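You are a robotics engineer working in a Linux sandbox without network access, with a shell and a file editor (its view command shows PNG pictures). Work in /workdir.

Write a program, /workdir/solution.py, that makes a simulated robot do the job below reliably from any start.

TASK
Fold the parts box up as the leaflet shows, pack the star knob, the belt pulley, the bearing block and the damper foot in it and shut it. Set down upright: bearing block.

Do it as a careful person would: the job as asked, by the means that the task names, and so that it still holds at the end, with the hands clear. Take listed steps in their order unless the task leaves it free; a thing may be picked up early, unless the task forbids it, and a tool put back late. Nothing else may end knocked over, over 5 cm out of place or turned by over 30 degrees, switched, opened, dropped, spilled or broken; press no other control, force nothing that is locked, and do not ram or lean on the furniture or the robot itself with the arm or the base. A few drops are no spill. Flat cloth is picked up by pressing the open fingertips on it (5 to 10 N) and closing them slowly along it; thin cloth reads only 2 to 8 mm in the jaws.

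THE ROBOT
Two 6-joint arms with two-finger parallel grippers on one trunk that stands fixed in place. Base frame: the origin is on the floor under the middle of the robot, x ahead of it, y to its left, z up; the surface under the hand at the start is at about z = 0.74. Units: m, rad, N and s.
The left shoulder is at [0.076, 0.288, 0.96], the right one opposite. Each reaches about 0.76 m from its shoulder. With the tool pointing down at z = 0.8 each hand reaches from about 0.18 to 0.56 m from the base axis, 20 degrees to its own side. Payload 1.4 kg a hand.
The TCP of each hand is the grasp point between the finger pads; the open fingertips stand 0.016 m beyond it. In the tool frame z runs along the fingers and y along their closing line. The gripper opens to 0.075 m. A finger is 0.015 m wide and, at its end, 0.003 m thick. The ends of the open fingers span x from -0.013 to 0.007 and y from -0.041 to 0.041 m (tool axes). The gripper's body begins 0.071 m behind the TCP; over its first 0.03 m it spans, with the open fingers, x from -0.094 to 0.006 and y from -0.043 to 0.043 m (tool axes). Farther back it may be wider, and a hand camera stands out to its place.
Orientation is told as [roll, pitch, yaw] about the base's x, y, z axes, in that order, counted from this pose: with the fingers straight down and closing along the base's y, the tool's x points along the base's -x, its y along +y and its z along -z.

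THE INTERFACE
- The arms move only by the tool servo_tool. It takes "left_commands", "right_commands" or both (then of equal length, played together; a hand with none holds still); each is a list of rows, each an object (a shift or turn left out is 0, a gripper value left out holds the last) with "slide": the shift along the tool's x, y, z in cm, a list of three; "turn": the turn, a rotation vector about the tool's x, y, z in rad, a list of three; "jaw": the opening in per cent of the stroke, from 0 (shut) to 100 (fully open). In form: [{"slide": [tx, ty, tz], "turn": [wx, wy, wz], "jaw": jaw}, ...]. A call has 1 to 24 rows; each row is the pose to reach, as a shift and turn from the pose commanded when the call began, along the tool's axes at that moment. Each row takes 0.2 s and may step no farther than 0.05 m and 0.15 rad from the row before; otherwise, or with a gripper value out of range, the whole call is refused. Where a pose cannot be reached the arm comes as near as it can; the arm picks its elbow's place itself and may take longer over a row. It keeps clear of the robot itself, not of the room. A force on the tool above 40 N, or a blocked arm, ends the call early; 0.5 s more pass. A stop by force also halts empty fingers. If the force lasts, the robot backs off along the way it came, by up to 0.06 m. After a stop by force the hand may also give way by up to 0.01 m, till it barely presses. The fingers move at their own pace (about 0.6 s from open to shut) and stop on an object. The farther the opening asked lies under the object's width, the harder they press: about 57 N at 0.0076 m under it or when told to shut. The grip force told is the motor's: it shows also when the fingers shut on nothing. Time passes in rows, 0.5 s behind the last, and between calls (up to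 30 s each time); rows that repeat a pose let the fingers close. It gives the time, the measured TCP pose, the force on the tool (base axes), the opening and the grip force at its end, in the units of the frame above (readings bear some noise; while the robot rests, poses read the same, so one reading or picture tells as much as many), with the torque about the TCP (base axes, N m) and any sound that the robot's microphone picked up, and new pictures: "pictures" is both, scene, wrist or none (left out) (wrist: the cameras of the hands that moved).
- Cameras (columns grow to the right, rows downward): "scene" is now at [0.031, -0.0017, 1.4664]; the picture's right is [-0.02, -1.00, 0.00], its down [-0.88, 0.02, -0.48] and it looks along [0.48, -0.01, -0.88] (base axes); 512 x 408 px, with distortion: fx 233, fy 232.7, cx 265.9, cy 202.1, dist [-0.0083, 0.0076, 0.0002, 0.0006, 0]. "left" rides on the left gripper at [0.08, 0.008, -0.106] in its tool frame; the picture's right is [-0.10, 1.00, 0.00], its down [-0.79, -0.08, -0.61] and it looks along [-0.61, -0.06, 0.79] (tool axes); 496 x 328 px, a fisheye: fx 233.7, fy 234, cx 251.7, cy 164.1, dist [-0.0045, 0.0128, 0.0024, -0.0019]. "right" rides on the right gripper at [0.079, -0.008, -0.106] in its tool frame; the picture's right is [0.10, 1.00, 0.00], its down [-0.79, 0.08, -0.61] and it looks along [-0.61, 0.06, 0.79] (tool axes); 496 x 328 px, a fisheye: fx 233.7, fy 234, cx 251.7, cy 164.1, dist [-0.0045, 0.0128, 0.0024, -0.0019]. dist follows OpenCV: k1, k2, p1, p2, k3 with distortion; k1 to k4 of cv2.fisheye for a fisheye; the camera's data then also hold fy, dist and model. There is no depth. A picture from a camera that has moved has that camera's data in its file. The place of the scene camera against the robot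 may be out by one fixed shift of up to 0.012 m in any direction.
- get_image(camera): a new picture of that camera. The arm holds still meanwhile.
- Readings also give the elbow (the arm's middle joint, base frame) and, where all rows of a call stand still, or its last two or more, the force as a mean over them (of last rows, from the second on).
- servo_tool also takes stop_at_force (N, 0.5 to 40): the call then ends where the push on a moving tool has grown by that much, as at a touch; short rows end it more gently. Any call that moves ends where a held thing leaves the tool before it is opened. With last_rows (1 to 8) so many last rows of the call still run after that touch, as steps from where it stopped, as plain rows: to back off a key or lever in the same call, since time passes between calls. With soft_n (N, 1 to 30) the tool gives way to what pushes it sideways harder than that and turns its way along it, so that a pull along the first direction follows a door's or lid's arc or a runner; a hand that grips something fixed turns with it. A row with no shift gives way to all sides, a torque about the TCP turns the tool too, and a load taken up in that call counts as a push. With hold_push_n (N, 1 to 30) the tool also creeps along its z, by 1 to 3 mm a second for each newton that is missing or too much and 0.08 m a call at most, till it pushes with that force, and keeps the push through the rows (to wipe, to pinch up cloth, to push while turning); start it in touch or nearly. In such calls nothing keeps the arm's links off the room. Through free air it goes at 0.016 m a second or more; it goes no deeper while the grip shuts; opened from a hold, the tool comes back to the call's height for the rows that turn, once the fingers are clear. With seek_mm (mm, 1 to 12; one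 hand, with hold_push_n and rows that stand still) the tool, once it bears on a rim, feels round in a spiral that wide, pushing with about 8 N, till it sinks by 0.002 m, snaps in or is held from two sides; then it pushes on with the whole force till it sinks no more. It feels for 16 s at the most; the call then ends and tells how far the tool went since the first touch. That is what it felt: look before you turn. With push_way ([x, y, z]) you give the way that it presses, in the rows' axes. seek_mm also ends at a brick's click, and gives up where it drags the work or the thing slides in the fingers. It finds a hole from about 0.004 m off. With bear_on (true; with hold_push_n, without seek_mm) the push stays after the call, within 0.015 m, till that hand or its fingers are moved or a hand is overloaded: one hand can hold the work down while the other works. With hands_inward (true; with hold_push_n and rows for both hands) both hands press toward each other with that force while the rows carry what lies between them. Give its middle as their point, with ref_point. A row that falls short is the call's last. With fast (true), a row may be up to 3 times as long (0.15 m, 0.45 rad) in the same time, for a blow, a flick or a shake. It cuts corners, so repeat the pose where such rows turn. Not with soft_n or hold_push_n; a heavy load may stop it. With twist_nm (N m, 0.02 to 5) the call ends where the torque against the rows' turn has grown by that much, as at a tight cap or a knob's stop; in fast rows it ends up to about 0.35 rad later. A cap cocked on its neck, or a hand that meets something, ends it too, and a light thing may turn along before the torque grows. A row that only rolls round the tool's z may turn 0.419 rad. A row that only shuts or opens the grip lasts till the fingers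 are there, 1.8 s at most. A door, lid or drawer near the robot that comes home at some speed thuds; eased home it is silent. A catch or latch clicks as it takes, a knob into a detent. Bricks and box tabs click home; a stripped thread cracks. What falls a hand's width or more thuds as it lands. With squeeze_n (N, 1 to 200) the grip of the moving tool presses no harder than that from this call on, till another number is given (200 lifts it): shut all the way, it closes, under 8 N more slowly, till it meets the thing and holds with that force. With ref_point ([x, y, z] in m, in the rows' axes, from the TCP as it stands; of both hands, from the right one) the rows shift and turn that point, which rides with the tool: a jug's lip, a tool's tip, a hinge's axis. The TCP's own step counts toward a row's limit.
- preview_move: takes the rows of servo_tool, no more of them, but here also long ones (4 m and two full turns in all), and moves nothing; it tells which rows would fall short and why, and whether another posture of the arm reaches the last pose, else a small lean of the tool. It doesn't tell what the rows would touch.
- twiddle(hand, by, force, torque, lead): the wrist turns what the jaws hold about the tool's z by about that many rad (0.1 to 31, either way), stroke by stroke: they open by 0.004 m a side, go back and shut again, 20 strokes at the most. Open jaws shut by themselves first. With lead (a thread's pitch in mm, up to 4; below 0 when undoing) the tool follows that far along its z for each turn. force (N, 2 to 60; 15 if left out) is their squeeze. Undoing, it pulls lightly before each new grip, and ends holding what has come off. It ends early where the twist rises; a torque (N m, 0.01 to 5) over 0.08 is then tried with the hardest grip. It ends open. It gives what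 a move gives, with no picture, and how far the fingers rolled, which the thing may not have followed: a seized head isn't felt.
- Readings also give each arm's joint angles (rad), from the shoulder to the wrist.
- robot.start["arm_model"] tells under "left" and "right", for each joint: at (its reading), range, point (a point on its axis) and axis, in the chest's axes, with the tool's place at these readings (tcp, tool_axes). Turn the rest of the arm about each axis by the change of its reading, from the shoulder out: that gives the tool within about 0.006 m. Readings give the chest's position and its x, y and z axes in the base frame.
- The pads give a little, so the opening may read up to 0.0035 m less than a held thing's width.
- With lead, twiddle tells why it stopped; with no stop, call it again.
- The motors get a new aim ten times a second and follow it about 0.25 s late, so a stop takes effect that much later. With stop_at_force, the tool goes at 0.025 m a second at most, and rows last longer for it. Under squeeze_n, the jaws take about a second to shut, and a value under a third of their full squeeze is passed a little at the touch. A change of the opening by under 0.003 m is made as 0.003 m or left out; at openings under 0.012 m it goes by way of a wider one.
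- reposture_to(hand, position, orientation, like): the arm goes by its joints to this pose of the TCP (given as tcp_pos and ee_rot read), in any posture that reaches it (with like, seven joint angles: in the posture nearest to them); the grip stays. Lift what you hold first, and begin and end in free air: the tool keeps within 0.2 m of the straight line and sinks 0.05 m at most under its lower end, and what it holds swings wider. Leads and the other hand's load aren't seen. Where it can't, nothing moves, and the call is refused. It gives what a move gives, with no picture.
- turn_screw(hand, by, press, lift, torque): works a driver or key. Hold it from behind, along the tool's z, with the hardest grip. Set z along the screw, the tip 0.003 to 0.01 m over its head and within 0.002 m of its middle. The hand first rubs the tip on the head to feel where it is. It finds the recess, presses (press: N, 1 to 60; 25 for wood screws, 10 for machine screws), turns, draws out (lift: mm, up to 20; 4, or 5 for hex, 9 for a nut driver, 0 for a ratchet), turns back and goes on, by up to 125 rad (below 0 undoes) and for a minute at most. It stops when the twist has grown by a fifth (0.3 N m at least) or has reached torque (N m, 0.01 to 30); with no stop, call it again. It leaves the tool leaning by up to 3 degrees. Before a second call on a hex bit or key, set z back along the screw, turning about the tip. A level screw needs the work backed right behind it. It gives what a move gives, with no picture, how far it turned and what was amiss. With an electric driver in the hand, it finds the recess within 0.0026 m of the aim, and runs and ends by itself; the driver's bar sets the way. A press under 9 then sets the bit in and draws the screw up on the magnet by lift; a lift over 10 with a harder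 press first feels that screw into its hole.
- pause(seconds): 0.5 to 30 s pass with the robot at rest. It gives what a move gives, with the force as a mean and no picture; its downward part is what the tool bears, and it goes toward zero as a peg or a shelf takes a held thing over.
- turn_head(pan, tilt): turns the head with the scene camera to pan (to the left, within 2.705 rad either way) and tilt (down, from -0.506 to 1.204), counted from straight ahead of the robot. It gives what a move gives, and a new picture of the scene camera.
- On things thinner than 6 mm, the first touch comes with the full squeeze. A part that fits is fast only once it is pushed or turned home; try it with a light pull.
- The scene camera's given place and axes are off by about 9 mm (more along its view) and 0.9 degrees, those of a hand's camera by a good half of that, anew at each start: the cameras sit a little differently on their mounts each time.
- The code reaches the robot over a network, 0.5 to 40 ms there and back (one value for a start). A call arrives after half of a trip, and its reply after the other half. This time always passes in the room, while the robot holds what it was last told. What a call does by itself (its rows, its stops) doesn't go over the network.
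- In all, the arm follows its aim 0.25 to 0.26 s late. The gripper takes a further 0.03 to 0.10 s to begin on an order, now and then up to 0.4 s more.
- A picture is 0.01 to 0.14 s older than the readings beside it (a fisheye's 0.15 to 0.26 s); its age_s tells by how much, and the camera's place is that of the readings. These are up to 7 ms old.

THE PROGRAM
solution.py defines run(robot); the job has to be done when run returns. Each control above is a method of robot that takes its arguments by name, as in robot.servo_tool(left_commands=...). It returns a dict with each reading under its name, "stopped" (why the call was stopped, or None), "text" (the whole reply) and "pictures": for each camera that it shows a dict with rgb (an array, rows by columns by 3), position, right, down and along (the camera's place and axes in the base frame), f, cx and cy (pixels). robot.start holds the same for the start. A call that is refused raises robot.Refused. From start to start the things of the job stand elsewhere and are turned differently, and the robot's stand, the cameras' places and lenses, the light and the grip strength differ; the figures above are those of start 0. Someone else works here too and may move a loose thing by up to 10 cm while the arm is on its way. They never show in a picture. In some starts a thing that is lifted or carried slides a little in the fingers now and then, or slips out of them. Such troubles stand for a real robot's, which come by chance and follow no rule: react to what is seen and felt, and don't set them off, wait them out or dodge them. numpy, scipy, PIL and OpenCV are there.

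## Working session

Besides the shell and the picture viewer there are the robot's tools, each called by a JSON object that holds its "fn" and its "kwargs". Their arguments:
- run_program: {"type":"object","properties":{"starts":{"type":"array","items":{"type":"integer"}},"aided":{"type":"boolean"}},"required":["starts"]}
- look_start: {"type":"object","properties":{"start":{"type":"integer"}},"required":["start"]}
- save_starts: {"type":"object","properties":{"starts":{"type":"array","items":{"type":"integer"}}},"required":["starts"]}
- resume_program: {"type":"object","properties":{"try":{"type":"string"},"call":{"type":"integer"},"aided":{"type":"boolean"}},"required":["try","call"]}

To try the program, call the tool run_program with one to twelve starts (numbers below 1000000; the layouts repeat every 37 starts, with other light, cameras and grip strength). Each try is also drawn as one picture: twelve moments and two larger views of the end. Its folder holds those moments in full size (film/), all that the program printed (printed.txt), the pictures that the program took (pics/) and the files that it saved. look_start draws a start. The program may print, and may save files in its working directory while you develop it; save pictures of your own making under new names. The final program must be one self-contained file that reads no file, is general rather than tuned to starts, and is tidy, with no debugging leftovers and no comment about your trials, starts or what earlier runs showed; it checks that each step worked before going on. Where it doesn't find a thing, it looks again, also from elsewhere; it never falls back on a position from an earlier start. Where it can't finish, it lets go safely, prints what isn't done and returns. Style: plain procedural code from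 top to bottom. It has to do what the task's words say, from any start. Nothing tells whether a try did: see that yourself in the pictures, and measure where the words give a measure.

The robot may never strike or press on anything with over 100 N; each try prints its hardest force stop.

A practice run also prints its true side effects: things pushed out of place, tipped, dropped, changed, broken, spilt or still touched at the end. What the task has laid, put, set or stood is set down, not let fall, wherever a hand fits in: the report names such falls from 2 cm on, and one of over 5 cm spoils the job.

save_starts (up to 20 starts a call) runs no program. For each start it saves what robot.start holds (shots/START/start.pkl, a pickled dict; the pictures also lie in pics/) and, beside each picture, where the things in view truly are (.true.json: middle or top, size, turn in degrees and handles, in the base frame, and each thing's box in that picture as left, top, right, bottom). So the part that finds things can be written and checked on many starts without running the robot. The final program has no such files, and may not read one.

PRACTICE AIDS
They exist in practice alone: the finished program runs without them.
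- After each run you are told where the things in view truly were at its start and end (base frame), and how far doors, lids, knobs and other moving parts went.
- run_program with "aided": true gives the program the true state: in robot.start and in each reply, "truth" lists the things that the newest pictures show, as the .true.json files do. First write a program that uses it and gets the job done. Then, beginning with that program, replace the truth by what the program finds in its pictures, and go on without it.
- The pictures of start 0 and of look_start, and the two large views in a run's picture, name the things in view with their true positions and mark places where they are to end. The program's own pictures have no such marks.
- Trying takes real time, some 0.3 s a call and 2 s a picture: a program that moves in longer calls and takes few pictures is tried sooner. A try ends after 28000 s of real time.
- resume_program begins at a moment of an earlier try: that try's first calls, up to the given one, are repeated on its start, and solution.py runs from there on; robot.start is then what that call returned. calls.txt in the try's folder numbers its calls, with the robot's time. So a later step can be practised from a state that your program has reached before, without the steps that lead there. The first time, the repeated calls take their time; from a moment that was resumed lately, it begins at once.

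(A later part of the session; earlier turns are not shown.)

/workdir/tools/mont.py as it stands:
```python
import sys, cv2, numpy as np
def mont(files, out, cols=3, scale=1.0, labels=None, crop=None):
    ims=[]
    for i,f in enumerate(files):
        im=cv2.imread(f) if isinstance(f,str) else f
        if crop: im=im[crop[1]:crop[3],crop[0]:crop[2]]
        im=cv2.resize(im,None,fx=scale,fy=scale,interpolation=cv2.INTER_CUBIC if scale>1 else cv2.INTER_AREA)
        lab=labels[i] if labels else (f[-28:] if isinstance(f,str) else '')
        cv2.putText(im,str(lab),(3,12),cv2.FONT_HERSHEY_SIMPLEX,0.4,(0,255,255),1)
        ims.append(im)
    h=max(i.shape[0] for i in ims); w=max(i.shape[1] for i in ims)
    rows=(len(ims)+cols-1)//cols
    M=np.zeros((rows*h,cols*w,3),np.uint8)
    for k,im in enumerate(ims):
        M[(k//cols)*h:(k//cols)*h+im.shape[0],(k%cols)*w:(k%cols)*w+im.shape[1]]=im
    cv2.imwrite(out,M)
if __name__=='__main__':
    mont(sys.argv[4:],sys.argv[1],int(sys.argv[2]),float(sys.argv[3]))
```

```bash
cd /workdir && cat src/60_fold.py
```

```text
# ---------------------------------------------------------------- folding the walls
# Card keeps about 0.6 of a bend that is held for some seconds, so each crease is bent well beyond its final angle.

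TILTS = (0, 8, 16, 24, 31)


def fold(name):
    return S['folds'].get(name, 0)


def floor_hold(hand, x, y, R=None):
    """Poses for shut fingertips that hold the box down by its floor."""
    if R is None:
        R = easiest(hand, [rx(t) @ ry(-26 * SIDE[hand]) @ rz(90) for t in TILTS], lambda R: [pose((x, y, z), R) for z in (3, 75)])
    return lambda z=3, push=(0, 0, 0): pose((x, y, z), R, corner(R), 0, push)


def edge_finger(s, R):
    """Poses for the inner fingertip at a side's edge: on an arc about a hinge, pushing toward the hinge and along the arc."""
    def arc(a, radius, inward=0, along=0, hinge=86.5, up=0):
        point = (s * (hinge + radius * cos(a) + 1.5 * sin(a)), 0, 1.5 + radius * sin(a) - 1.5 * cos(a) + up)
        return pose(point, R, corner(R, -15 * s), 30, (-s * (inward * cos(a) + along * sin(a)), 0, along * cos(a) - inward * sin(a)))
    return arc


def crease_side(s, attempt):
    """Pin a side wall to the table and lift the blank by its opposite edge, so that the wall stays a little raised.

    A flat edge is taken along by friction, the hand turning with it; a raised one lets the finger under.
    """
    hand, other, pin = HAND[-s], HAND[s], floor_hold(HAND[s], 101 * s, 0)
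    flat = fold(hand + ' side') < 8
    radius, push = (216, 9 + 2 * attempt) if flat else (205, 0.5)

    def finger(tilt, a):
        return edge_finger(-s, rz(8 * s) @ rx(tilt) @ ry(-s * (15 - 0.85 * a if flat else 35)) @ rz(90))

    tilt = easiest(hand, (6, 14, 22), lambda t: [finger(t, a)(a, 216, hinge=-86.5) for a in (0, 38)])
    arc = finger(tilt, 0)
    travel(70, **{other: pin(15), hand: arc(0, 52, up=12)})
    settle(hand)
    go(other, pin(), pin(push=(0, 0, -20)), step=10)
    go(hand, *([arc(0, 49), arc(0, 49, 0, -2), arc(0, 42, 4, -2), arc(0, 42, push, -2)] if flat else [arc(0, 51, up=3), arc(0, 38, up=3)]), step=5)
    move(**{other: [pin(push=(-0.4 * s * push, 0, -22))], hand: [arc(0, radius, push, -7 * flat, -86.5, 3 - 3 * flat)]})
    go(hand, *[finger(tilt, a)(a, radius, push, 1, -86.5) for a in (1, 10, 20, 29, 38)], step=20)
    call('pause', seconds=4)
    go(hand, *[finger(tilt, a)(a, radius, push * a / 30, 0, -86.5) for a in (30, 20, 12)], finger(tilt, 10)(10, 232, hinge=-86.5, up=25), step=15)
    go(other, pin(), pin(15), pin(60), step=10)
    S['folds'][other + ' side'] = 18


def fold_side(s, attempt):
    """Get a finger under a side wall's edge and bend the wall far in."""
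    hand, other, name = HAND[s], HAND[-s], HAND[s] + ' side'
    straighten(flat_place())
    hold = floor_hold(other, 45 if s < 0 else -36, 0)
    tilt = easiest(hand, TILTS, lambda t: [pose((x * s, 0, z), rx(t) @ ry(by * s) @ rz(90), (0, -15 * s, 16))
                                           for x, z, by in ((120, 70, 35), (55, 20, 44))])
    arc = edge_finger(s, rx(tilt) @ ry(35 * s) @ rz(90))

    def over(a, push):
        return against(name, {name: a}, (s * 120.5, 0), rx(tilt) @ ry((35 + max(a - 85, 0) / 7) * s) @ rz(90), 30, -s, push)

    top = 156 + (np.clip(1.5 * (86 - fold(name)), 0, 10) if fold(name) > 70 else 0)
    travel(85, **{other: hold(10), hand: arc(0, 52, up=12)})
    go(other, hold(), hold(push=(0, 0, -22)), step=10)
    go(hand, arc(0, 50, up=3), arc(0, 38, 2, up=3), arc(15, 38, 3, 2), arc(30, 36, 2, 3), step=6)
    go(hand, *[arc(a, 33, 0, 4) for a in range(45, 80, 10)], *[over(a, 4) for a in range(85, 136, 10)], over(147, 10), over(top, 12), STAY, step=8)
    call('pause', seconds=6)
    go(hand, *[over(a, 0) for a in range(145, 80, -15)], arc(0, 34, up=70), step=12)
    go(other, hold(), hold(70))
    S['folds'].update({name: 86, hand + ' front ear': -15, hand + ' back ear': -15})


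def sweep_ear(hand, name, at_angle):
    """Bend an ear far in with the shut fingertips; at_angle(angle, push, off) gives their pose."""
    first, top = fold(name) - 14, 152 + (np.clip(86 - fold(name), 0, 8) if fold(name) > 65 else 0)
    travel(100, **{hand: at_angle(first, 0, 10)})
    go(hand, *[at_angle(a, 1, 0) for a in np.linspace(first, top, int((top - first) / 8) + 2)], step=10)
    call('pause', seconds=6)
    go(hand, *[at_angle(a, 0, 0) for a in np.linspace(top, 72, 9)], shifted(at_angle(72, 0, 2), (0, 0, 65)), step=15)
    S['folds'][name] = 84


def fold_front_ear(s, attempt):
    """The ear is started with the fingertips alone, low down; else the side leans in and the ear catches on the front wall."""
    hand, other, name = HAND[s], HAND[-s], HAND[s] + ' front ear'
    straighten(flat_place())
    hold = floor_hold(other, -28 * s, 25)

    def touch(a, R, push=0, off=0):
        late = np.clip((a - 50) / 40, 0, 1)
        return against(name, {**S['folds'], name: a}, (s * (96 + 20 * late), -116.2 + 10 * late), sided(s, R), 0, 0, push, off)

    def starting(tilt):
        return lambda a, *args: touch(a, rx(np.interp(a, (0, 44), (4, tilt))) @ ry(32) @ rz(np.interp(a, (0, 44), (76, 48))), *args)

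    def sweeping(back, yaw):
        return lambda a, *args: touch(a, rx(14 - back + max(a, 0) / 7.5) @ ry(31 - max(a, 0) / 11.5) @ rz(128 + yaw + max(a, 0) / 2.9), *args)

    start = easiest(hand, [starting(tilt) for tilt in (12, 6, 1)], lambda at: [at(a) for a in (-25, 20, 44)])
    sweep = easiest(hand, [sweeping(*c) for c in ((0, 0), (6, 0), (6, 15), (12, 10), (-4, -10))[attempt:]], lambda at: [at(a) for a in (10, 50, 90, 150)])
    ready = (start if fold(name) < 25 else sweep)(fold(name) - 14, 0, 10)
    travel(85, **{other: hold(10), hand: shifted(ready, (0, 0, 75))})
    go(other, hold(), hold(push=(0, 0, -15)), step=10)
    if fold(name) < 25:
        go(hand, ready)
        go(hand, *[start(a, 1) for a in np.linspace(fold(name) - 8, 44, 9)], *[STAY] * 6, start(25), start(8, 0, 8), step=10)
        S['folds'][name] = 24
    sweep_ear(hand, name, sweep)
    go(other, hold(), hold(70))


def take_wall(hand, y, tilt):
    """Grip the side wall on the hand's own side from above. Gives a function for the grip's pose."""
    s = -SIDE[hand]
    R = easiest(hand, [rx(tilt + more) @ rz(90) for more in (0, 6)], lambda R: [pose((86 * s, y, z), R) for z in (10, 60)])

    def grip(opening=0):
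        return pose((86 * s, y, 25), R, (0, 0, 0), opening)

    travel(90, **{hand: shifted(grip(26), (0, 0, 50))})
    settle(hand)
    go(hand, grip(26), step=15)
    jaws(**{hand: 0})
    if not 0.5 < gap(hand) < 8:
        raise Trouble('the side wall is not between the fingers')
    return grip


def leave_wall(hand, grip):
    jaws(**{hand: 26})
    go(hand, shifted(grip(26), (0, 0, 55)))


def slide_box(hand, grip, goal):
    """Bring the box, held by a wall, to another place."""
    S['places'].append(goal)
    go(hand, shifted(grip(), (0, 0, 1)), grip(), step=15)


def straighten(goal):
    """If the box has slid off its work place, take it by the left wall and bring it back."""
    off = S['places'][-1] - goal
    if fold('left side') > 70 and (norm(off[:2]) > 16 or abs(wrap(off[2])) > 7):
        travel(right=aside('right'))
        grip = take_wall('left', 0, 5)
        slide_box('left', grip, goal)
        leave_wall('left', grip)
        look()


def nudge_right_side():
    """Push the right side wall fully upright, so that its ear lies below the rim."""
    def at_angle(R, a, off=0):
        return against('right side', {'right side': a}, (121, -30), R, 0, 0, 0, off)

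    R = easiest('right', [rx(t) @ ry(32) @ rz(90) for t in TILTS], lambda R: [shifted(at_angle(R, 75, 8), (0, 0, z)) for z in (0, 50)])
    travel(85, right=at_angle(R, 75, 8))
    go('right', at_angle(R, 88), at_angle(R, 97), STAY, at_angle(R, 75, 8), shifted(at_angle(R, 75, 8), (15, 0, 50)), step=6)


def crease_front(attempt):
    """Tip the box forward, so that the table bends the front wall up and a finger can get under it."""
    travel(right=aside('right'))
    grip = take_wall('left', -38, -15)
    slide_box('left', grip, work_place('front'))
    if fold('front') < 15:
        top = 50 + 4 * attempt
        go('left', *[pitched(grip(), a, 3) for a in np.linspace(0, top, 5)], step=10)
        call('pause', seconds=3)
        go('left', *[pitched(grip(), a, 1) for a in np.linspace(top, 0, 6)], step=15)
        S['folds']['front'] = 22
    nudge_right_side()
    leave_wall('left', grip)


def roll_front(attempt):
    """Raise the front wall, roll the inner wall over the ears and squeeze the two together."""
    straighten(work_place('front'))
    hold = floor_hold('left', -38, 32, lean(-158, 25, 43))
    x, out = easiest('right', ((35, 28), (39, 31)), lambda c: [pose((c[0], -68, z), ry(c[1]) @ rz(180)) for z in (5, 50)])
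    leaning, upright = ry(out) @ lean(-90, 8, 180), ry(out) @ rz(180)

    def under(front, rim, inner, along, push=2):
        opening = np.clip(front * 0.6, 14, 46) if rim < 10 else 46 - rim / 18
        return against('inner', {'front': front, 'rim': rim, 'inner': inner}, (x, -121.5 - along), leaning, opening, -1, push)

    def astride(opening, z, push=0):
        return pose((x, -74, z), upright, corner(upright, opening / 2), opening, (0, 0, -push))

    travel(100, left=hold(10), right=pose((x, -174, 17), leaning, (0, -7, 16), 14))
    go('left', hold(), hold(push=(0, 0, -20)), step=10)
    go('right', pose((x, -71 - 90 * cos(fold('front')), 12), leaning, (0, -7, 16), 14), step=8)
    go('right', *[under(*key) for key in ((45, 6, 5, 27), (70, 8, 7, 30), (88, 8, 7, 33), (90, 15, 12, 33, 4), (90, 35, 13, 33, 4),
                                          (90, 55, 14, 31, 4), (90, 75, 15, 28, 5))], step=6)
    S['folds'].update(front=90, rim=80, inner=100)
    go('right', astride(37, 40, 7), astride(35, 31, 7), astride(33, 22, 6), astride(31, 12, 5), astride(30, 3.5, 4), STAY, step=5, squeeze_n=200)
    go('right', astride(20, 3.5, 2), astride(10, 3.5, 2), step=3)
    jaws(200, right=6)
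    press = rim_press('left', -62, 33)
    go('left', hold(), shifted(hold(54), (-26, 0, 0)), shifted(press(62), (-25, 45, 0)), press(56))
    settle('left')
    go('left', press(49), press(47, 10), press(46, 22), step=10)
    for opening in (10.5, 13, 6) * 3:
        if S['heard'].count('click') < 2:
            jaws(200, right=opening)
    wide = 24 if 'click' in S['heard'] else 50
    move(right=[(*astride(10, 5)[:2], wide, NO_LOAD)] + [STAY] * 3, left=[press(46, 28)])
    move(right=[backed(astride(10, 5), 90, wide)], left=[STAY])
    go('left', press(47), shifted(press(80), (-30, 0, 20)))


def rim_press(hand, x, out):
    """Poses for shut fingertips that bear on the front wall's rim."""
    R = easiest(hand, [rx(t) @ ry(-SIDE[hand] * (out + t / 2)) @ rz(90) for t in (0, 5, 10, 15, 20)], lambda R: [pose((x, -68, z), R) for z in (45, 80)])
    return lambda z, push=0: pose((x, -65.5, z), R, jaw=0, push=(0, 0, -push))


def press_rim(hand, press):
    """Press the rim until the inner wall's tabs click into the floor."""
    settle(hand)
    go(hand, press(49), press(47, 10), press(46, 20), press(46, 28), STAY, STAY, step=10)
    call('pause', seconds=2)
    go(hand, press(47), press(80), step=10)
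    S['folds'].update(front=90, rim=90, inner=90)


def seat_front(attempt):
    press = rim_press('left', (-30, 10, -50)[attempt % 3], 10)
    travel(80, right=aside('right'), left=press(56))
    press_rim('left', press)


def fold_back_ear(s, attempt):
    hand, other, name = HAND[s], HAND[-s], HAND[s] + ' back ear'
    turns = [rx(t) @ turn(np.radians([25, 28, 0] if s > 0 else [3, -15, 0])) @ rz(78) for t in TILTS]
    travel(**{hand: aside(hand)})
    grip = take_wall(other, -30, 10) if s > 0 else take_wall(other, -15, 30)
    slide_box(other, grip, work_place('lid'))
    R = easiest(hand, turns, lambda R: [pose((x * s, y, z), R) for x, y in ((108, 105), (70, 110)) for z in (20, 80)])
    sweep_ear(hand, name, lambda a, push, off: against(name, {**S['folds'], name: a}, (108 * s, 106.2), R, 0, 0, push, off))
    travel(**{hand: aside(hand)})
    leave_wall(other, grip)


# ---------------------------------------------------------------- folding the lid

def wing_grip(s, folds, opening=0):
    heading = 70 if s > 0 else np.interp(S['places'][-1][1], (100, 225), (66, 47))
    return pinch(HAND[s] + ' wing', folds, (105 * s, 200), -90 - s * heading, s, opening)


def flap_grip(folds, opening=0):
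    return pinch('flap', folds, (-42, 270), -56, -1, opening)


UPRIGHT = {'back': 72, 'lid': 18}


def raise_lid():
    """The left hand tips the box a little; the right one forks the right wing, raises back wall and lid, and grips the wing."""
    travel(right=aside('right'))
    grip = take_wall('left', -30, 10)
    slide_box('left', grip, work_place('lid'))
    start, end = turn(np.radians([32, 46, 0])) @ rz(60), here()[1].T @ wing_grip(1, UPRIGHT)[1] @ DOWN

    def fork(tip, angle, off=0):
        late = (angle / 90) ** 2
        R = rx(-tip) @ blend(start, end, late)
        return pitched(against('right wing', {'back': 0.8 * angle, 'lid': 0.2 * angle}, (96 - 8 * late, 182 + 15 * late), R, 60 - 40 * late, -1, min(angle / 10, 1.5), off), tip)

    go('left', pitched(grip(), 18), step=15)
    travel(120, right=shifted(fork(18, 0, 6), (45, 0, 0)))
    go('right', fork(18, 0, 6), step=15)
    steps = ((18, 0), (18, 8), (9, 20), (0, 34), (0, 45), (0, 60), (0, 70), (0, 80), (0, 90))
    S['folds'].update(UPRIGHT)
    move(left=[pitched(grip(), tip) for tip, _ in steps], right=[fork(*key) for key in steps], step=15)
    go('right', wing_grip(1, S['folds'], 14))
    jaws(right=0)
    if not 0.5 < gap('right') < 8:
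        raise Trouble('the right wing is not between the fingers')
    steps = np.linspace(S['places'][-1], work_place('wings'), 4)[1:]
    for place in steps:
        S['places'].append(place)
        move(left=[grip()], right=[wing_grip(1, S['folds'])], step=15)
    leave_wall('left', grip)
    go('left', shifted(grip(), (-70, -15, 75), 34))


def swing_wing(s):
    hand, name, top = HAND[s], HAND[s] + ' wing', 112
    go(hand, *[wing_grip(s, {**UPRIGHT, name: a}) for a in np.linspace(0, top, 10)], STAY, step=15)
    call('pause', seconds=5)
    go(hand, *[wing_grip(s, {**UPRIGHT, name: a}) for a in np.linspace(top, 62, 5)], step=15)
    S['folds'][name] = 62


def take_edge(hand, grip, what):
    """Come at a panel from its free edge and grip it."""
    travel(backed(grip, 45)[0][2] - TABLE, **{hand: backed(grip, 45, 34)})
    settle(hand)
    go(hand, backed(grip, 0, 34), step=15)
    jaws(**{hand: 0})
    if not 0.5 < gap(hand) < 8:
        raise Trouble(what + ' is not between the fingers')


def fold_lid(attempt):
    """Raise the lid and crease its wings and its flap."""
    raise_lid()
    take_edge('left', wing_grip(-1, S['folds']), 'the left wing')
    swing_wing(-1)
    swing_wing(1)
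    jaws(left=22)
    go('left', backed(wing_grip(-1, S['folds'], 22), 45))
    take_edge('left', flap_grip(UPRIGHT), 'the flap')
    jaws(right=22)
    go('right', backed(wing_grip(1, S['folds'], 22), 45))
    hold = floor_hold('right', 32, -30, rx(22) @ ry(24) @ rz(90))
    travel(120, right=hold(15))
    go('right', hold(), hold(push=(0, 0, -14)), step=10)
    S['folds'].update(back=52, lid=0)
    go('left', *[flap_grip({'back': 72 - 20 * t, 'lid': 18 - 16 * t, 'flap': 112 * t}) for t in np.linspace(0, 1, 10)], STAY, step=15)
    call('pause', seconds=5)
    go('left', flap_grip({'back': 52, 'flap': 90}), flap_grip({'back': 50, 'flap': 65}), step=15)
    S['folds'].update(back=40, lid=14, flap=63)
    jaws(left=30)
    move(left=[backed(flap_grip({'back': 50, 'flap': 65}, 30), 50)], right=[hold(), hold(70)])


def work_place(stage):
    """Where the box is to stand: as far right as the things there allow, and far enough from the table's edge."""
    least, over_edge, beside = {'flat': (402, 100, 160), 'front': (432, 112, 122), 'lid': (365, 74, 132),
                                'wings': (360, 47, 120), 'shut': (385, 80, 104)}[stage]
    y = max(S['taken'] + beside, 70)
    least += np.interp(y, (130, 230), (18, 0)) * (stage in ('flat', 'front'))
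    return vec(max(least, S['edge'] + over_edge), y, -90 + (min(8 + y / 16, 17) if stage == 'wings' else 0))
```

```bash
cd /workdir && cat src/55_look.py src/80_shut.py src/85_run.py src/90_dev.py exp/r0.py exp/r1.py exp/s3.py exp/s4.py tools/b.sh tools/t.sh tools/ed.py
```

```text
# ---------------------------------------------------------------- looking

def watching(point, R, distance, opening=75):
    """The pose from which a hand's camera sees a point of the box frame, clear of the fingers."""
    return pose(point, R, vec(80, 0, -106) + vec(-0.38, 0, 0.925) * distance, opening)


SIGHTS = {'creases': ((25, -10, 5), 44, 270), 'sides': ((15, -5, 20), 22, 285), 'front': ((15, -58, 20), 22, 285),
          'body': ((15, 15, 20), 22, 305), 'lid': ((15, 130, 80), 22, 255)}


def look_pose(hand, sight=None):
    (x, y, z), out, distance = SIGHTS[sight or S['sight']]
    s, leans = -SIDE[hand], ((0, 0), (-6, 0), (8, 4), (12, 10), (16, 16), (24, 10), (30, 18), (8, -8), (16, -16))
    return easiest(hand, [watching((x * s, y, z), rx(t) @ ry((out + more) * s) @ rz(90), distance) for t, more in leans], lambda p: [p])


# ---------------------------------------------------------------- shutting

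def lid_folds(angle, wings=60):
    """The folds with the lid turned by angle from lying flat behind the box (180: shut)."""
    back = min(angle, 90)
    return {**S['folds'], 'back': back, 'lid': angle - back, 'left wing': wings, 'right wing': wings}


def astride(angle, wings, down=3, inward=0, ahead=6, up=0):
    """The right hand with one fingertip on the flap's root and the other on the right wing."""
    folds = lid_folds(angle, wings)
    on_top = spot('lid', folds, 50, 247.1) + [0, -ahead, up]
    return two_tips(spot('right wing', folds, 103.7, 212.8), on_top, vec(-inward, 0, 0), vec(0, 0, -down), 5)


def straddle(angle, wings, down=0, inward=0, off=0):
    """The left hand with one fingertip on the lid and the other on the left wing."""
    folds = lid_folds(angle, wings)
    on_lid, on_wing = spot('lid', folds, -56, 204.8, -off), spot('left wing', folds, -103.7, 208.8)
    return two_tips(on_lid + [0, 5, 0], on_wing + [0, 5, 0], vec(0, 0, -down), vec(inward, 0, 0), 8)


def on_lid(angle, along, down=0, ahead=0, off=0):
    """The left hand's shut fingertips bearing on the lid."""
    R = rx(8) @ ry(-26) @ rz(90)
    return pose(spot('lid', lid_folds(angle), -36, 114.8 + along, -off), R, corner(R), 0, (0, -ahead, -down))


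def stand_lid():
    """The left hand holds the front wall; the right one pushes the lid over the vertical and pins it by the flap's root."""
    low, high = turn(np.radians([21, 44, 0])) @ rz(65), rx(5) @ ry(45) @ rz(90)
    R = ry(-30)

    def front(opening=0, down=0):
        return pose((-42, -68.2, 29), R, corner(R), opening, (0, 0, -down))

    def behind(angle, x, along, opening, push, off=0):
        return against('lid', lid_folds(angle), (x, 114.8 + along), blend(low, high, (angle - 45) / 50), opening, 1, push, off)

    def on_flap(angle, along, down, up=0):
        return pose(spot('flap', lid_folds(angle), 54, 247.1 + along) + UP * up, high, (0, 30, 16), 60, (0, 0, -down))

    first = behind(max(fold('back') + fold('lid') / 2 - 5, 39), 66, 55, 0, 0, 6)
    travel(100, left=backed(front(26), 45), right=shifted(first, (50, 0, 0)))
    settle('left')
    go('left', front(26), step=12)
    jaws(left=0)
    if not 5 < gap('left') < 16:
        raise Trouble('the front wall is not between the fingers')
    move(left=[front(0, 5)], right=[first], step=15)
    settle('right')
    keys = ((55, 66, 60, 0, 2), (70, 64, 72, 0, 2), (85, 60, 92, 20, 2), (100, 56, 108, 50, 2), (112, 54, 120, 60, 1.5))
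    S['folds'].update(back=90, lid=26)
    go('right', *[behind(*key) for key in keys], step=12)
    go('right', on_flap(113, 0, 0, 8), on_flap(113, 7, 0, 3), on_flap(116, 6, 3.5), step=12)
    jaws(left=26)
    go('left', backed(front(26), 30), pose((-100, -75, 75), R @ rz(15), jaw=0), pose((-160, -75, 80), R @ rz(55)), step=20)


def wings_in():
    """Press both wings in beyond a right angle and lower the lid until they are between the side walls."""
    def play(*keys):
        move(right=[astride(angle, wings, right, inward, 4, up) for angle, wings, inward, right, up, _, _ in keys],
             left=[straddle(angle, wings - 8, left, inward * 0.9, off) for angle, wings, inward, _, _, left, off in keys], step=6)

    rest = min(fold('left wing'), fold('right wing'), 64)
    ready = straddle(122, rest - 15, off=8)
    move(right=[astride(118, rest - 15), astride(122, rest - 8)], left=[shifted(ready, (-50, 10, 25)), ready], step=20)
    settle('left')
    play((122, rest, 0, 3, 0, 0, 6), (122, 83, 2, 3, 0, 0, 4), (123, 105, 4.5, 3, 0, 0, 2), (125, 105, 4.5, 3, 0, 1, 0), (127, 105, 4.5, 1.5, 9, 2.5, 0))
    S['folds'].update({'lid': 64, 'left wing': 90, 'right wing': 90})
    play((135, 105, 4.5, 1.5, 9, 2.5, 0), (143, 105, 4.5, 1, 9, 2.5, 0), (151, 102, 4, 1, 9, 2.5, 0))
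    play((153, 82, 0, 0, 9, 3, 0), (154, 72, 0, 0, 9, 3, 0), (155, 70, 0, 1, 1, 1, 0))
    go('left', shifted(straddle(155, 60), (0, 0, 28)), on_lid(156, 34, off=22), on_lid(156, 34, off=2), on_lid(156, 34, 3), step=12)
    right = (*aim('right'), None, NO_LOAD)
    go('right', shifted(right, (20, 0, 25)), shifted(right, (40, -50, 30), 0), step=15)
    S['folds']['lid'] = 67


def flap_in():
    """The left hand bears on the lid near its hinge while the right one pushes the flap behind the front wall."""
    def tuck(angle, flap, push=0, along=26, off=0):
        return against('flap', {**lid_folds(angle), 'flap': flap}, (-15, 247.1 + along), rx(20) @ ry(40) @ rz(180), 0, 0, push, off)

    ready = tuck(157, min(fold('flap'), 60) - 8, off=6)
    go('right', shifted(ready, (0, -12, 20)), ready, step=20)
    settle('right')
    move(right=[tuck(157, 62), tuck(157, 76, 2), tuck(158, 90, 3.5, 27), tuck(159, 114, 5, 28), STAY],
         left=[on_lid(156, 34, 3), on_lid(156, 34, 3, 1), on_lid(156, 34, 4, 2), on_lid(156, 34, 5.5, 3)], step=4)
    move(right=[tuck(163, 112, 5, 25), tuck(169, 104, 5, 16)], left=[on_lid(163, 34, 13, 3), on_lid(170, 34, 17, 3)], step=3)
    S['folds'].update(lid=80, flap=90)
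    go('right', tuck(169, 97, 0, 15, 10), shifted(tuck(169, 97, 0, 15, 25), (10, 0, 10)), step=8)
    travel(right=look_pose('right'))


def press_lid():
    go('left', on_lid(168, 34, off=6), on_lid(165, 100, off=8), on_lid(168, 100, 2), on_lid(173, 100, 5), STAY, step=8)
    blocked = (where('left')[0] - aim('left')[0])[2] > 5
    if not blocked:
        go('left', on_lid(177, 100, 6), on_lid(180, 100, 7), STAY, step=4)
        call('pause', seconds=6)
    go('left', on_lid(170, 100), on_lid(170, 100, off=45), step=10)
    S['folds']['lid'] = 75 if blocked else 90


def shut_lid(attempt):
    stand_lid()
    wings_in()
    flap_in()
    press_lid()


# ---------------------------------------------------------------- the job

def let_go():
    """Open whichever hand holds something, draw both back and up, and start afresh from where they then are."""
    for _ in range(3):
        for hand in SIDE:
            rest_at(hand, read_joints(hand))
        try:
            jaws(**{hand: min(gap(hand) + 18, 75) if S['read'][hand + '_grasp_force'] > 3 and gap(hand) > 1 else gap(hand) for hand in SIDE})
            backs = {hand: backed((*aim(hand), None), 20) for hand in SIDE if aim(hand)[0][2] < TABLE + 200}
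            if backs:
                move(**{hand: [p, (p[0] + unit(UP - p[1][:, 2]) * 55, None, None, None)] for hand, p in backs.items()}, step=15)
            break
        except Halted:
            continue
    for hand in SIDE:
        anchor(hand)


def bring_about(what, action, done, will_do=None, tries=3):
    """Do a step and look at the result; do it again while it has not worked."""
    for attempt in range(tries):
        if done():
            return
        try:
            action(attempt)
        except Trouble as trouble:
            print('%s: %s' % (what, trouble))
            let_go()
        look()
    if not (will_do or done)():
        raise Trouble(what + ' did not come about')


def fold_walls():
    S['sight'] = 'creases'
    look()
    for s in (1, -1):
        name = HAND[s] + ' side'
        bring_about(name + "'s crease", lambda attempt: crease_side(s, attempt), lambda: fold(name) > 8, tries=4)
    S['sight'] = 'sides'
    for s in (-1, 1):
        name = HAND[s] + ' side'
        bring_about(name, lambda attempt: fold_side(s, attempt), lambda: fold(name) > 81.5, lambda: fold(name) > 78)
    S['sight'] = 'front'
    for s in (1, -1):
        name = HAND[s] + ' front ear'
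        bring_about(name, lambda attempt: fold_front_ear(s, attempt), lambda: fold(name) > 79, lambda: fold(name) > 65)
    bring_about('front crease', crease_front, lambda: fold('front') > 14)
    bring_about('front wall', roll_front, lambda: fold('front') > 80 and fold('rim') + fold('inner') > 165)
    bring_about('tabs', seat_front, lambda: S['heard'].count('click') >= 2, lambda: fold('rim') > 82)
    S['sight'] = 'body'
    for s in (-1, 1):
        name = HAND[s] + ' back ear'
        bring_about(name, lambda attempt: fold_back_ear(s, attempt), lambda: fold(name) > 78, lambda: fold(name) > 65)


# ---- dev only
import pickle
np.set_printoptions(precision=1, suppress=True, linewidth=170)
SHORT={'parts box '+k:v for k,v in {'right side':'RS','left side':'LS','right front ear':'RFE','left front ear':'LFE','right back ear':'RBE','left back ear':'LBE','front wall':'FW','wall top':'WT','inner wall':'IW','back wall':'BW','lid':'LID','lid flap':'FL','left lid wing':'LW','right lid wing':'RW'}.items()}
MINE={'RS':'right side','LS':'left side','RFE':'right front ear','LFE':'left front ear','RBE':'right back ear','LBE':'left back ear','FW':'front','WT':'rim','IW':'inner','BW':'back','LID':'lid','FL':'flap','LW':'left wing','RW':'right wing'}
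def T():
    return {t['name']:t for t in S['reply'].get('truth',[])}
def tb(Tr):
    b=Tr['parts box']; a=np.radians(b['yaw'])
    ys=[(np.arctan2(t['axis'][1],t['axis'][0])-a+np.pi/4)%(np.pi/2)-np.pi/4 for n,t in Tr.items() if SHORT.get(n) in('RS','LS','FW','BW','WT','IW')]
    return vec(b['centre'][0]*1000,b['centre'][1]*1000,np.degrees(a+(np.mean(ys) if ys else 0)))
def tf(Tr):
    return {MINE[v]:Tr[k]['now'] for k,v in SHORT.items() if k in Tr}
def ts(only=None):
    t=T(); b=t.get('parts box')
    s=f"[{b['centre'][0]*1000:.0f} {b['centre'][1]*1000:.0f} {b['yaw']:.0f}"+(f" z{b['centre'][2]*1000:.0f} t{b['tilt']}" if b['tilt'] else '')+'] ' if b else ''
    return s+' '.join(f"{v}{t[k]['now']:.0f}" for k,v in SHORT.items() if k in t and abs(t[k]['now'])>0.4 and (only is None or v in only))
def hs(h):
    p,R=where(h); a,A=aim(h); B=rz(S['places'][-1][2])
    return f"{h[0]} e{B.T@(p-a)} F{np.round(B.T@force(h)).astype(int)} g{gap(h):.0f}"
def log(tag,*hands,only=None):
    print(tag,*[hs(h) for h in hands],ts(only),S['reply'].get('heard') or '')
REC=[]; _call=call; _bring=bring_about; _drag=drag_blank; _sight=sight_blank
DEV={'pics':False,'split':24}; TR=open('trace.txt','w')
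def call(name,**a):
    import sys
    S['calls']=S.get('calls',0)+1
    if DEV['pics'] and name=='servo_tool' and 'pictures' not in a: a['pictures']='wrist'
    r=_call(name,**a)
    if name=='turn_head': REC.append(dict(tag='scene',pic=r['pictures']['scene'],truth=T(),calls=S['calls']))
    f=sys._getframe(1); names=[]
    while f and len(names)<2:
        if f.f_code.co_name not in('move','go','play'): names.append(f.f_code.co_name+(':%d'%(f.f_lineno-f.f_code.co_firstlineno) if f.f_code.co_name not in('travel','jaws','settle','snap') else ''))
        f=f.f_back
    if S['places']:
        c,B=here(); hh=[h for h in SIDE if h+'_commands' in a]; Tr=T(); fo=tf(Tr); inv={v:k for k,v in MINE.items()}; old=S.setdefault('traced',{})
        ch=' '.join(f'{inv[k]}{v:.0f}' for k,v in fo.items() if abs(v-old.get(k,0))>1.5); old.update({k:v for k,v in fo.items() if abs(v-old.get(k,0))>1.5})
        i3=lambda v:','.join('%.0f'%x for x in v).replace('-0,','0,')
        tip=lambda p:p[0]+p[1][:,2]*16
        d=''
        if 'parts box' in Tr and 'err' in S:
            d=tb(Tr)+S['err']-S['places'][-1]; d[2]=wrap(d[2]); d[:2]=B[:2,:2].T@d[:2]; t=Tr['parts box']['tilt']; d=(f'box d{i3(d)}' if abs(d).max()>1.5 else '')+(f' t{t}' if t else '')
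        print(S['calls'],names[0] if ':' in names[0] else names[0]+'<'+names[1],*[f"{h[0].upper()}[{i3(B.T@(tip(aim(h))-c))}] e{i3(B.T@(tip(where(h))-tip(aim(h))))} F{i3(B.T@force(h))} g{gap(h):.0f}" for h in hh],ch,d,r.get('heard') or '',
              'STOP '+r['stopped'][:70] if r.get('stopped') else '','REACH '+r['text'][r['text'].index('out of reach')-30:][:200] if 'out of reach' in r.get('text','') else '',file=TR,flush=True)
    return r
import inspect
exec(open('/workdir/src/10_motion.py').read().split('def move(')[1].split('def go(')[0].join(['def move(','']).replace(', 24):',", DEV['split']):").replace('first + 24',"first + DEV['split']"))
def slim(v): return {**v,'pic':{k:x for k,x in v['pic'].items() if k not in('light','free')}}
def state(): return pickle.loads(pickle.dumps({k:v for k,v in S.items() if k not in('robot','reply','read','views','tips')}))
def dump(): pickle.dump(REC,open('rec.pkl','wb'))
def look():
    views=[]; S.setdefault('sight','body')
    for sight in ['lid']*(20<fold('back')<70)+[S['sight']]:
        travel(**{h:look_pose(h,sight) for h in SIDE})
        if S.pop('adrift',0): anchor('left'); anchor('right')
        views+=snap(*SIDE)
        if sight=='lid': S['folds'].update(tf(T()))
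    Tr=T(); before=state()
    if 'err' not in S: S['err']=S['places'][-1]-tb(Tr); S['err'][2]=wrap(S['err'][2]); print('err',S['err'],'edge',round(S['edge']),'taken',round(S['taken']))
    if 'parts box' in Tr: S['places'].append(tb(Tr)+S['err'])
    S['folds'].update(tf(Tr))
    REC.append(dict(tag=S.get('step'),views=[slim(v) for v in views],truth=Tr,before=before,state=state(),calls=S['calls']))
    old=before.get('shown',{}); new={k:round(v) for k,v in tf(Tr).items() if abs(v-old.get(k,0))>3.5}; S['shown']={**old,**new}
    inv={v:k for k,v in MINE.items()}; d=S['places'][-1]-before['places'][-1]
    print(f"{S['calls']}:"+' '.join(f'{inv[k]}{v}' for k,v in new.items())+(f' d{np.round(d).astype(int)}' if abs(d).max()>4 else ''),end='; ')
def bring_about(what,*a,**k):
    S['step']=what; _bring(what,*a,**k)
def sight_blank(hand,number):
    n=len(S['views']); ok=_sight(hand,number)
    if not ok: print('miss',hand[0],number,end='; ')
    if ok and S.get('dragged') is not None and 'parts box' in T():
        d=tb(T())-S.pop('dragged'); d[2]=wrap(d[2]); print('drag',np.round(d).astype(int),end='; ')
    return ok
def drag_blank(path):
    _drag(path); S['dragged']=S['places'][-1].copy()
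def restore(robot,run,calls):
    r=[r for r in pickle.load(open(f'/workdir/runs/{run}/rec.pkl','rb')) if r['calls']==calls and 'state' in r][0]
    S.clear(); S.update(r['state'],robot=robot,reply=robot.start,read=robot.start,views=[],tips={h:[] for h in SIDE})
def resume(robot,*points):
    q=np.r_[[joints_for(h,vec(*robot.start[h+'_tcp_pos'])*1000,Rot.from_euler('xyz',robot.start[h+'_ee_rot']).as_matrix()@DOWN)[0] for h in SIDE]]
    def off(pt):
        r=[r for r in pickle.load(open(f'/workdir/runs/{pt[0]}/rec.pkl','rb')) if r['calls']==pt[1] and 'state' in r][0]
        return abs(np.array([r['state']['aim'][h] for h in SIDE])-q).sum()
    restore(robot,*min(points,key=off))
def guarded(job):
    try: job()
    except Exception as e:
        import traceback; print('FAIL',S.get('calls'),repr(e)[:150],[(f.name,f.lineno) for f in traceback.extract_tb(e.__traceback__)][-4:])
    dump()
_find=find_part; _pp=pack_part
def find_part(name,pic,cam,near=None):
    o,p=_find(name,pic,cam,near); t=T().get(name)
    REC.append(dict(tag='part',name=name,pic={k:x for k,x in pic.items() if k not in('light','free')},cam=cam,near=near,truth=t,calls=S['calls']))
    if t and o>0: d=p[:2]-vec(*t['centre'][:2])*1000-S['err'][:2]; print(S['calls'],'see',name,f'{o:.2f}',np.round(d,1),round(wrap(2*(p[2]-t['yaw']))/2) if name==BLOCK else '',file=TR)
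    else: print(S['calls'],'see',name,o,bool(t),file=TR)
    return o,p
def pack_part(name,waiting,plan):
    _pp(name,waiting,plan); t=T().get(name); c,B=here()
    print(f"{S['calls']}:{name[:3]} {plan[1][0]}{plan[2]}",np.round((B.T@(vec(*t['centre'])*1000+[*S['err'][:2],0]-c))[:2]-SPOTS[S['packed'][name]][:2]).astype(int) if t else '?',f"t{t['tilt']}" if t and t['tilt'] else '',end='; ')
def ending():
    S['step']='pack'; pack(); look()
    S['step']='shut'; straighten(work_place('shut')); S['sight']='front'; shut_lid(0); look()
def lid_on():
    S['step']='lid'; fold_lid(0); look(); ending()
def run(robot):
    def job():
        begin(robot); locate_blank(); place_blank(); fold_walls(); lid_on()
    guarded(job)
def run(robot):
    resume(robot,('093_start69',101),('093_start59',111),('093_start63',99),('093_start39',113),('093_start47',191),('093_start53',99))
    guarded(lambda:(fold_walls(),lid_on()))
_sw=sweep_ear
def sweep_ear(hand,name,at):
    first=fold(name)-14
    travel(100, **{hand: at(first, 0, 10)}); DEV['split']=1; DEV['pics']=True
    go(hand, *[at(a, 1, 0) for a in np.arange(first, 60, 8)], step=10)
    raise Trouble('stop')
def run(robot):
    resume(robot,('093_start69',101),('093_start59',111))
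    guarded(lambda:fold_front_ear(1,0))
#!/bin/bash
cd /workdir; f=""; for x in "$@"; do f="$f exp/$x.py"; done; cat src/*.py $f > solution.py; python -m py_compile solution.py
#!/bin/bash
cd /workdir; echo "== $1"; awk -v a=$2 -v b=$3 '$1>=a && $1<=b' runs/$1/trace.txt | grep -v "anchor\|snap\|^right\|^left" | sed 's/  */ /g' | cut -c1-${4:-170}
def sub(f,a,b,n=1):
    f='/workdir/'+f; s=open(f).read(); assert a in s,(f,a); open(f,'w').write(s.replace(a,b,n))
def between(f,a,b,new):
    f='/workdir/'+f; s=open(f).read(); i=s.index(a); j=s.index(b,i+1) if b else len(s); open(f,'w').write(s[:i]+new+s[j:])
```

```bash
cd /workdir && cat tools/dry.py tools/lib.py tools/ld.py
```

```text
exec(open('/workdir/tools/lib.py').read())
import inspect
SL,SX,SBOX=pickle.load(open('/workdir/v/spheres.pkl','rb'))
def spheres(hand,q):
    s,d=SIDE[hand],np.degrees(q); base=rz(-s*d[0])
    o=vec(60,300*s,960)+base@vec(20,0,0); R1=base@ry(d[1]); e=o+R1@vec(0,0,264); R2=base@ry(d[1]+d[2]); w=e+R2@vec(-60,0,245)
    R3=base@ry(d[1]+d[2]+d[3]); w2=w+R3@vec(0,0,74); R4=R3@rx(s*(90-d[4])); p,R=pose_for(hand,q)
    return np.array([o,e,w,w2,p])[SL]+np.einsum('sij,sj->si',np.array([R1,R2,R3,R4,R])[SL],SX[:,:3])
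def grid(*a): return np.stack(np.meshgrid(*a),-1).reshape(-1,3)
BODY=np.vstack([grid(np.linspace(-94,6,7),np.linspace(-45,45,7),[-71]),grid(np.linspace(-94,6,7),[-55,55],[-85,-110]),grid([-94,6],np.linspace(-45,45,5),[-90,-110]),grid([30,65,102],[-20,0,20],[-95,-130])])
def hand_points(opening,h0=6):
    h,u,v=[a.ravel() for a in np.meshgrid(np.arange(h0,86,7),np.linspace(0,1,5),[0,1])]
    return np.vstack([BODY]+[np.stack([6-u*(13+h),s*(opening/2+v*(2.6+0.27*h)),16-h],1) for s in (1,-1)])
def panel_gap(pts,folds):
    best=(99,'')
    for n,(R,t) in frames(folds).items():
        if n in DRY.get('skip',()) or (abs(R[2,2]-1)<1e-6 and abs(t[2])<1e-6): continue
        a=(pts-t)@R; o=np.array(PANELS[n][3],float)
        if n=='inner': o=o[[0,1,10,11]]
        way=unit(np.roll(o,-1,0)-o); d=a[:,None,:2]-o
        out=np.maximum(-(way[:,0]*d[...,1]-way[:,1]*d[...,0]).min(1),0)
        best=min(best,(np.hypot(out,a[:,2]-1.5).min()-1.5,n))
    return best
def margins(poses,moving,folds=None,free=False):
    m={}; sp={}; c,B=here()
    for h,(p,R,j,load) in poses.items():
        q,_=joints_for(h,p,R); k=h[0]; sp[h]=spheres(h,q+give(h,q,load))
        if h not in moving: continue
        lim=np.minimum(q-LIMITS[:,0],LIMITS[:,1]-q); lim[2]=9
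        m[k+'q%d'%(lim.argmin()+1)]=np.degrees(lim.min())*2-10
        w=p-R@vec(44,0,166.3)-vec(60,300*SIDE[h],960); ph=q[1:4].sum()
        m[k+'reach']=516.2-np.hypot(np.hypot(*w[:2])-20-74*np.sin(ph),w[2]-74*np.cos(ph))-15
        m[k+'plate']=(norm(sp[h]-np.clip(sp[h],[-300,-500,SBOX[1]],[SBOX[0],500,SBOX[2]]))-SX[:,3])[2:].min()-8
        if DRY.get('why') and m[k+'plate']<-5: print(h,np.round(p),np.round(np.degrees(q)),(norm(sp[h]-np.clip(sp[h],[-300,-500,SBOX[1]],[SBOX[0],500,SBOX[2]]))-SX[:,3])[2:].argmin()+2,round(m[k+'plate']),round(room(h,[(p,R)]),2)); DRY['why']-=1
        m[k+'table']=min((p+BODY@R.T)[:,2].min(),(spheres(h,q)[:,2]-SX[:,3])[:21].min())-TABLE-20
        pts=p+hand_points(j or 0,0)@R.T
        m[k+'tray']=np.maximum(pts[:,1]-S['taken'],pts[:,2]-np.where(pts[:,1]>S['taken']-15,754,775)).min()-5
        m[k+'easel']=np.maximum(S.get('easel',600)+np.maximum(pts[:,2]-740,0)*.2-pts[:,0],230-pts[:,1]).min()
        if folds is not None:
            g,n=panel_gap((p+hand_points(j or 0,0 if free else DRY.get('h0',40))@R.T-c)@B,folds); m[k+':'+n]=(g-4)*3 if free or g>0 else (g-4)*3-100*0
    m['arms']=(norm(sp['left'][:,None]-sp['right'])-SX[:,3][:,None]-SX[:,3]).min()-12
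    return m
DRY={'rows':{},'now':{},'out':{},'time':0,'panels':True}
_command=command
def command(hand,p,R,opening,load):
    DRY['rows'].setdefault(hand,[]).append((p,R,opening,load)); S['aim'][hand],S['jaw'][hand],S['load'][hand]=joints_for(hand,p,R)[0],opening,load
    return p,R,opening
def call(name,**a):
    DRY['time']+=a.get('seconds',0)+.5
    if name=='servo_tool':
        st=inspect.stack(0); free=any(f.function=='travel' for f in st)
        f=next(f for f in st[1:] if f.function not in('back','move','go','travel','jaws','settle','play'))
        rows=DRY['rows']; n=len(next(iter(rows.values()))); DRY['time']+=n*.2
        for i in range(n):
            for h in rows: DRY['now'][h]=rows[h][i]
            if i%2 and i<n-1: continue
            for k,v in margins(DRY['now'],rows,S['folds'] if DRY['panels'] else None,free).items():
                if v<DRY['out'].get(k,(999,))[0]: DRY['out'][k]=(round(v),f.lineno if 'src' in f.filename else 0)
        DRY['rows']={}
    return {'stopped':None,'text':''}
gap=lambda h:6; straighten=lambda g:0; flat_place=flat_place if len(sys.argv)>1 and sys.argv[1].isdigit() else lambda:work_place('flat')
read_joints=lambda h:S['aim'][h]
def reset(taken,edge,stage,folds={},off=(0,0,0),at=None):
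    S.clear(); S.update(sight=DRY.get('sight','sides'),taken=taken,edge=edge,folds=dict(folds),heard='',views=[]); S.update({k:{} for k in('aim','sent','load','trim','lag','jaw','cal')})
    S['places']=[work_place(stage)+off]
    for h in SIDE: S['cal'][h]=np.zeros(15)
    for h in SIDE:
        p=(at or look_pose)(h); rest_at(h,joints_for(h,*p[:2])[0]); S['jaw'][h]=75; DRY['now'][h]=(p[0],p[1],75,NO_LOAD)
    DRY['out']={}; DRY['time']=0
def back(): travel(**{h:look_pose(h) for h in SIDE})
F1={"left side":86,"left front ear":-15,"left back ear":-15}; F2={**F1,"right side":86,"right front ear":-15,"right back ear":-15}
F3={**F2,'left front ear':84,'right front ear':84}; F4={**F3,'front':90,'rim':90,'inner':90}; F5={**F4,'left back ear':85,'right back ear':85}
F6={**F5,'back':45,'left wing':65,'right wing':65,'flap':63}
STAGES={'cr':('flat',{},lambda:crease_side(1,0)),'cl':('flat',{'right side':18},lambda:crease_side(-1,0)),'ls':('flat',{'left side':18,'right side':18},lambda:fold_side(-1,0)),'rs':('flat',{**F1,'right side':18},lambda:fold_side(1,0)),'re':('flat',F2,lambda:fold_front_ear(1,0)),'le':('flat',{**F2,'right front ear':84},lambda:fold_front_ear(-1,0)),
 'crease':('flat',F3,lambda:crease_front(0)),'roll':('front',{**F3,'front':22},lambda:roll_front(0)),'seat':('front',F4,lambda:seat_front(0)),
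 'lb':('front',F4,lambda:fold_back_ear(-1,0)),'rb':('lid',{**F4,'left back ear':85},lambda:fold_back_ear(1,0)),'lid':('lid',F5,lambda:fold_lid(0)),'shut':('shut',F6,lambda:shut_lid(0))}
CASES=[(-150,219),(-100,276),(-45,195),(0,192),(39,336),(60,225),(108,270),(105,190)]
def trial(name,case,off=(0,0,0),ret=True):
    DRY['sight']={'cr':'creases','cl':'creases','ls':'sides','rs':'sides','lb':'body','rb':'body','lid':'body'}.get(name,'front')
    st,f,fn=STAGES[name]; reset(*case,st,f,off); fn()
    if ret: back()
    return sorted((v,k) for k,v in DRY['out'].items())
def report(names,cases=CASES,lim=10,off=(0,0,0)):
    for name in names:
        W={}
        for c in cases:
            for (v,l),k in trial(name,c,off):
                if v<lim and (':' not in k or '-p' in sys.argv): W.setdefault((k,l),[]).append(f'{c[0]}:{v}')
        print(name,'%.0fs'%DRY['time'],' | '.join(f'{k}@{l} '+(' '.join(v) if len(v)<len(cases) else 'all '+v[0]+' '+v[-2]) for (k,l),v in W.items()))
if __name__=='__main__': report([a for a in sys.argv[1:] if a!='-p'] or STAGES)
import glob as _g, sys, pickle, time
sys.path.insert(0,'/workdir/tools')
for _f in sorted(_g.glob('/workdir/src/*.py')): exec(compile(open(_f).read(),_f,'exec'))
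from mont import mont
def draw(pic,cam,folds,k=2,col=(0,255,0),im=None):
    if im is None: im=cv2.resize(pic['rgb'][...,::-1],None,fx=k,fy=k,interpolation=cv2.INTER_CUBIC)
    ids,m,d=visible_marks(folds,cam[0])
    for mm,dd,h in zip(m,d,MARKS[4][ids]):
        a,b=(project(pic,cam,np.array([mm-dd*h*.4,mm+dd*h*.4]))+.5)*k-.5
        cv2.line(im,tuple((a*16).astype(int)),tuple((b*16).astype(int)),col,1,cv2.LINE_AA,4)
    return im
exec(open('/workdir/tools/lib.py').read())
def recs(lo=80,hi=999):
    out=[]
    for f in sorted(_g.glob('/workdir/runs/*/rec.pkl')):
        n=f.split('/')[3]
        if lo<=int(n[:3])<=hi:
            out+=[{**r,'run':n} for r in pickle.load(open(f,'rb')) if 'views' in r and 'before' in r and 'parts box' in r['truth']]
    return out
INV={v:k for k,v in MINE.items()}
```

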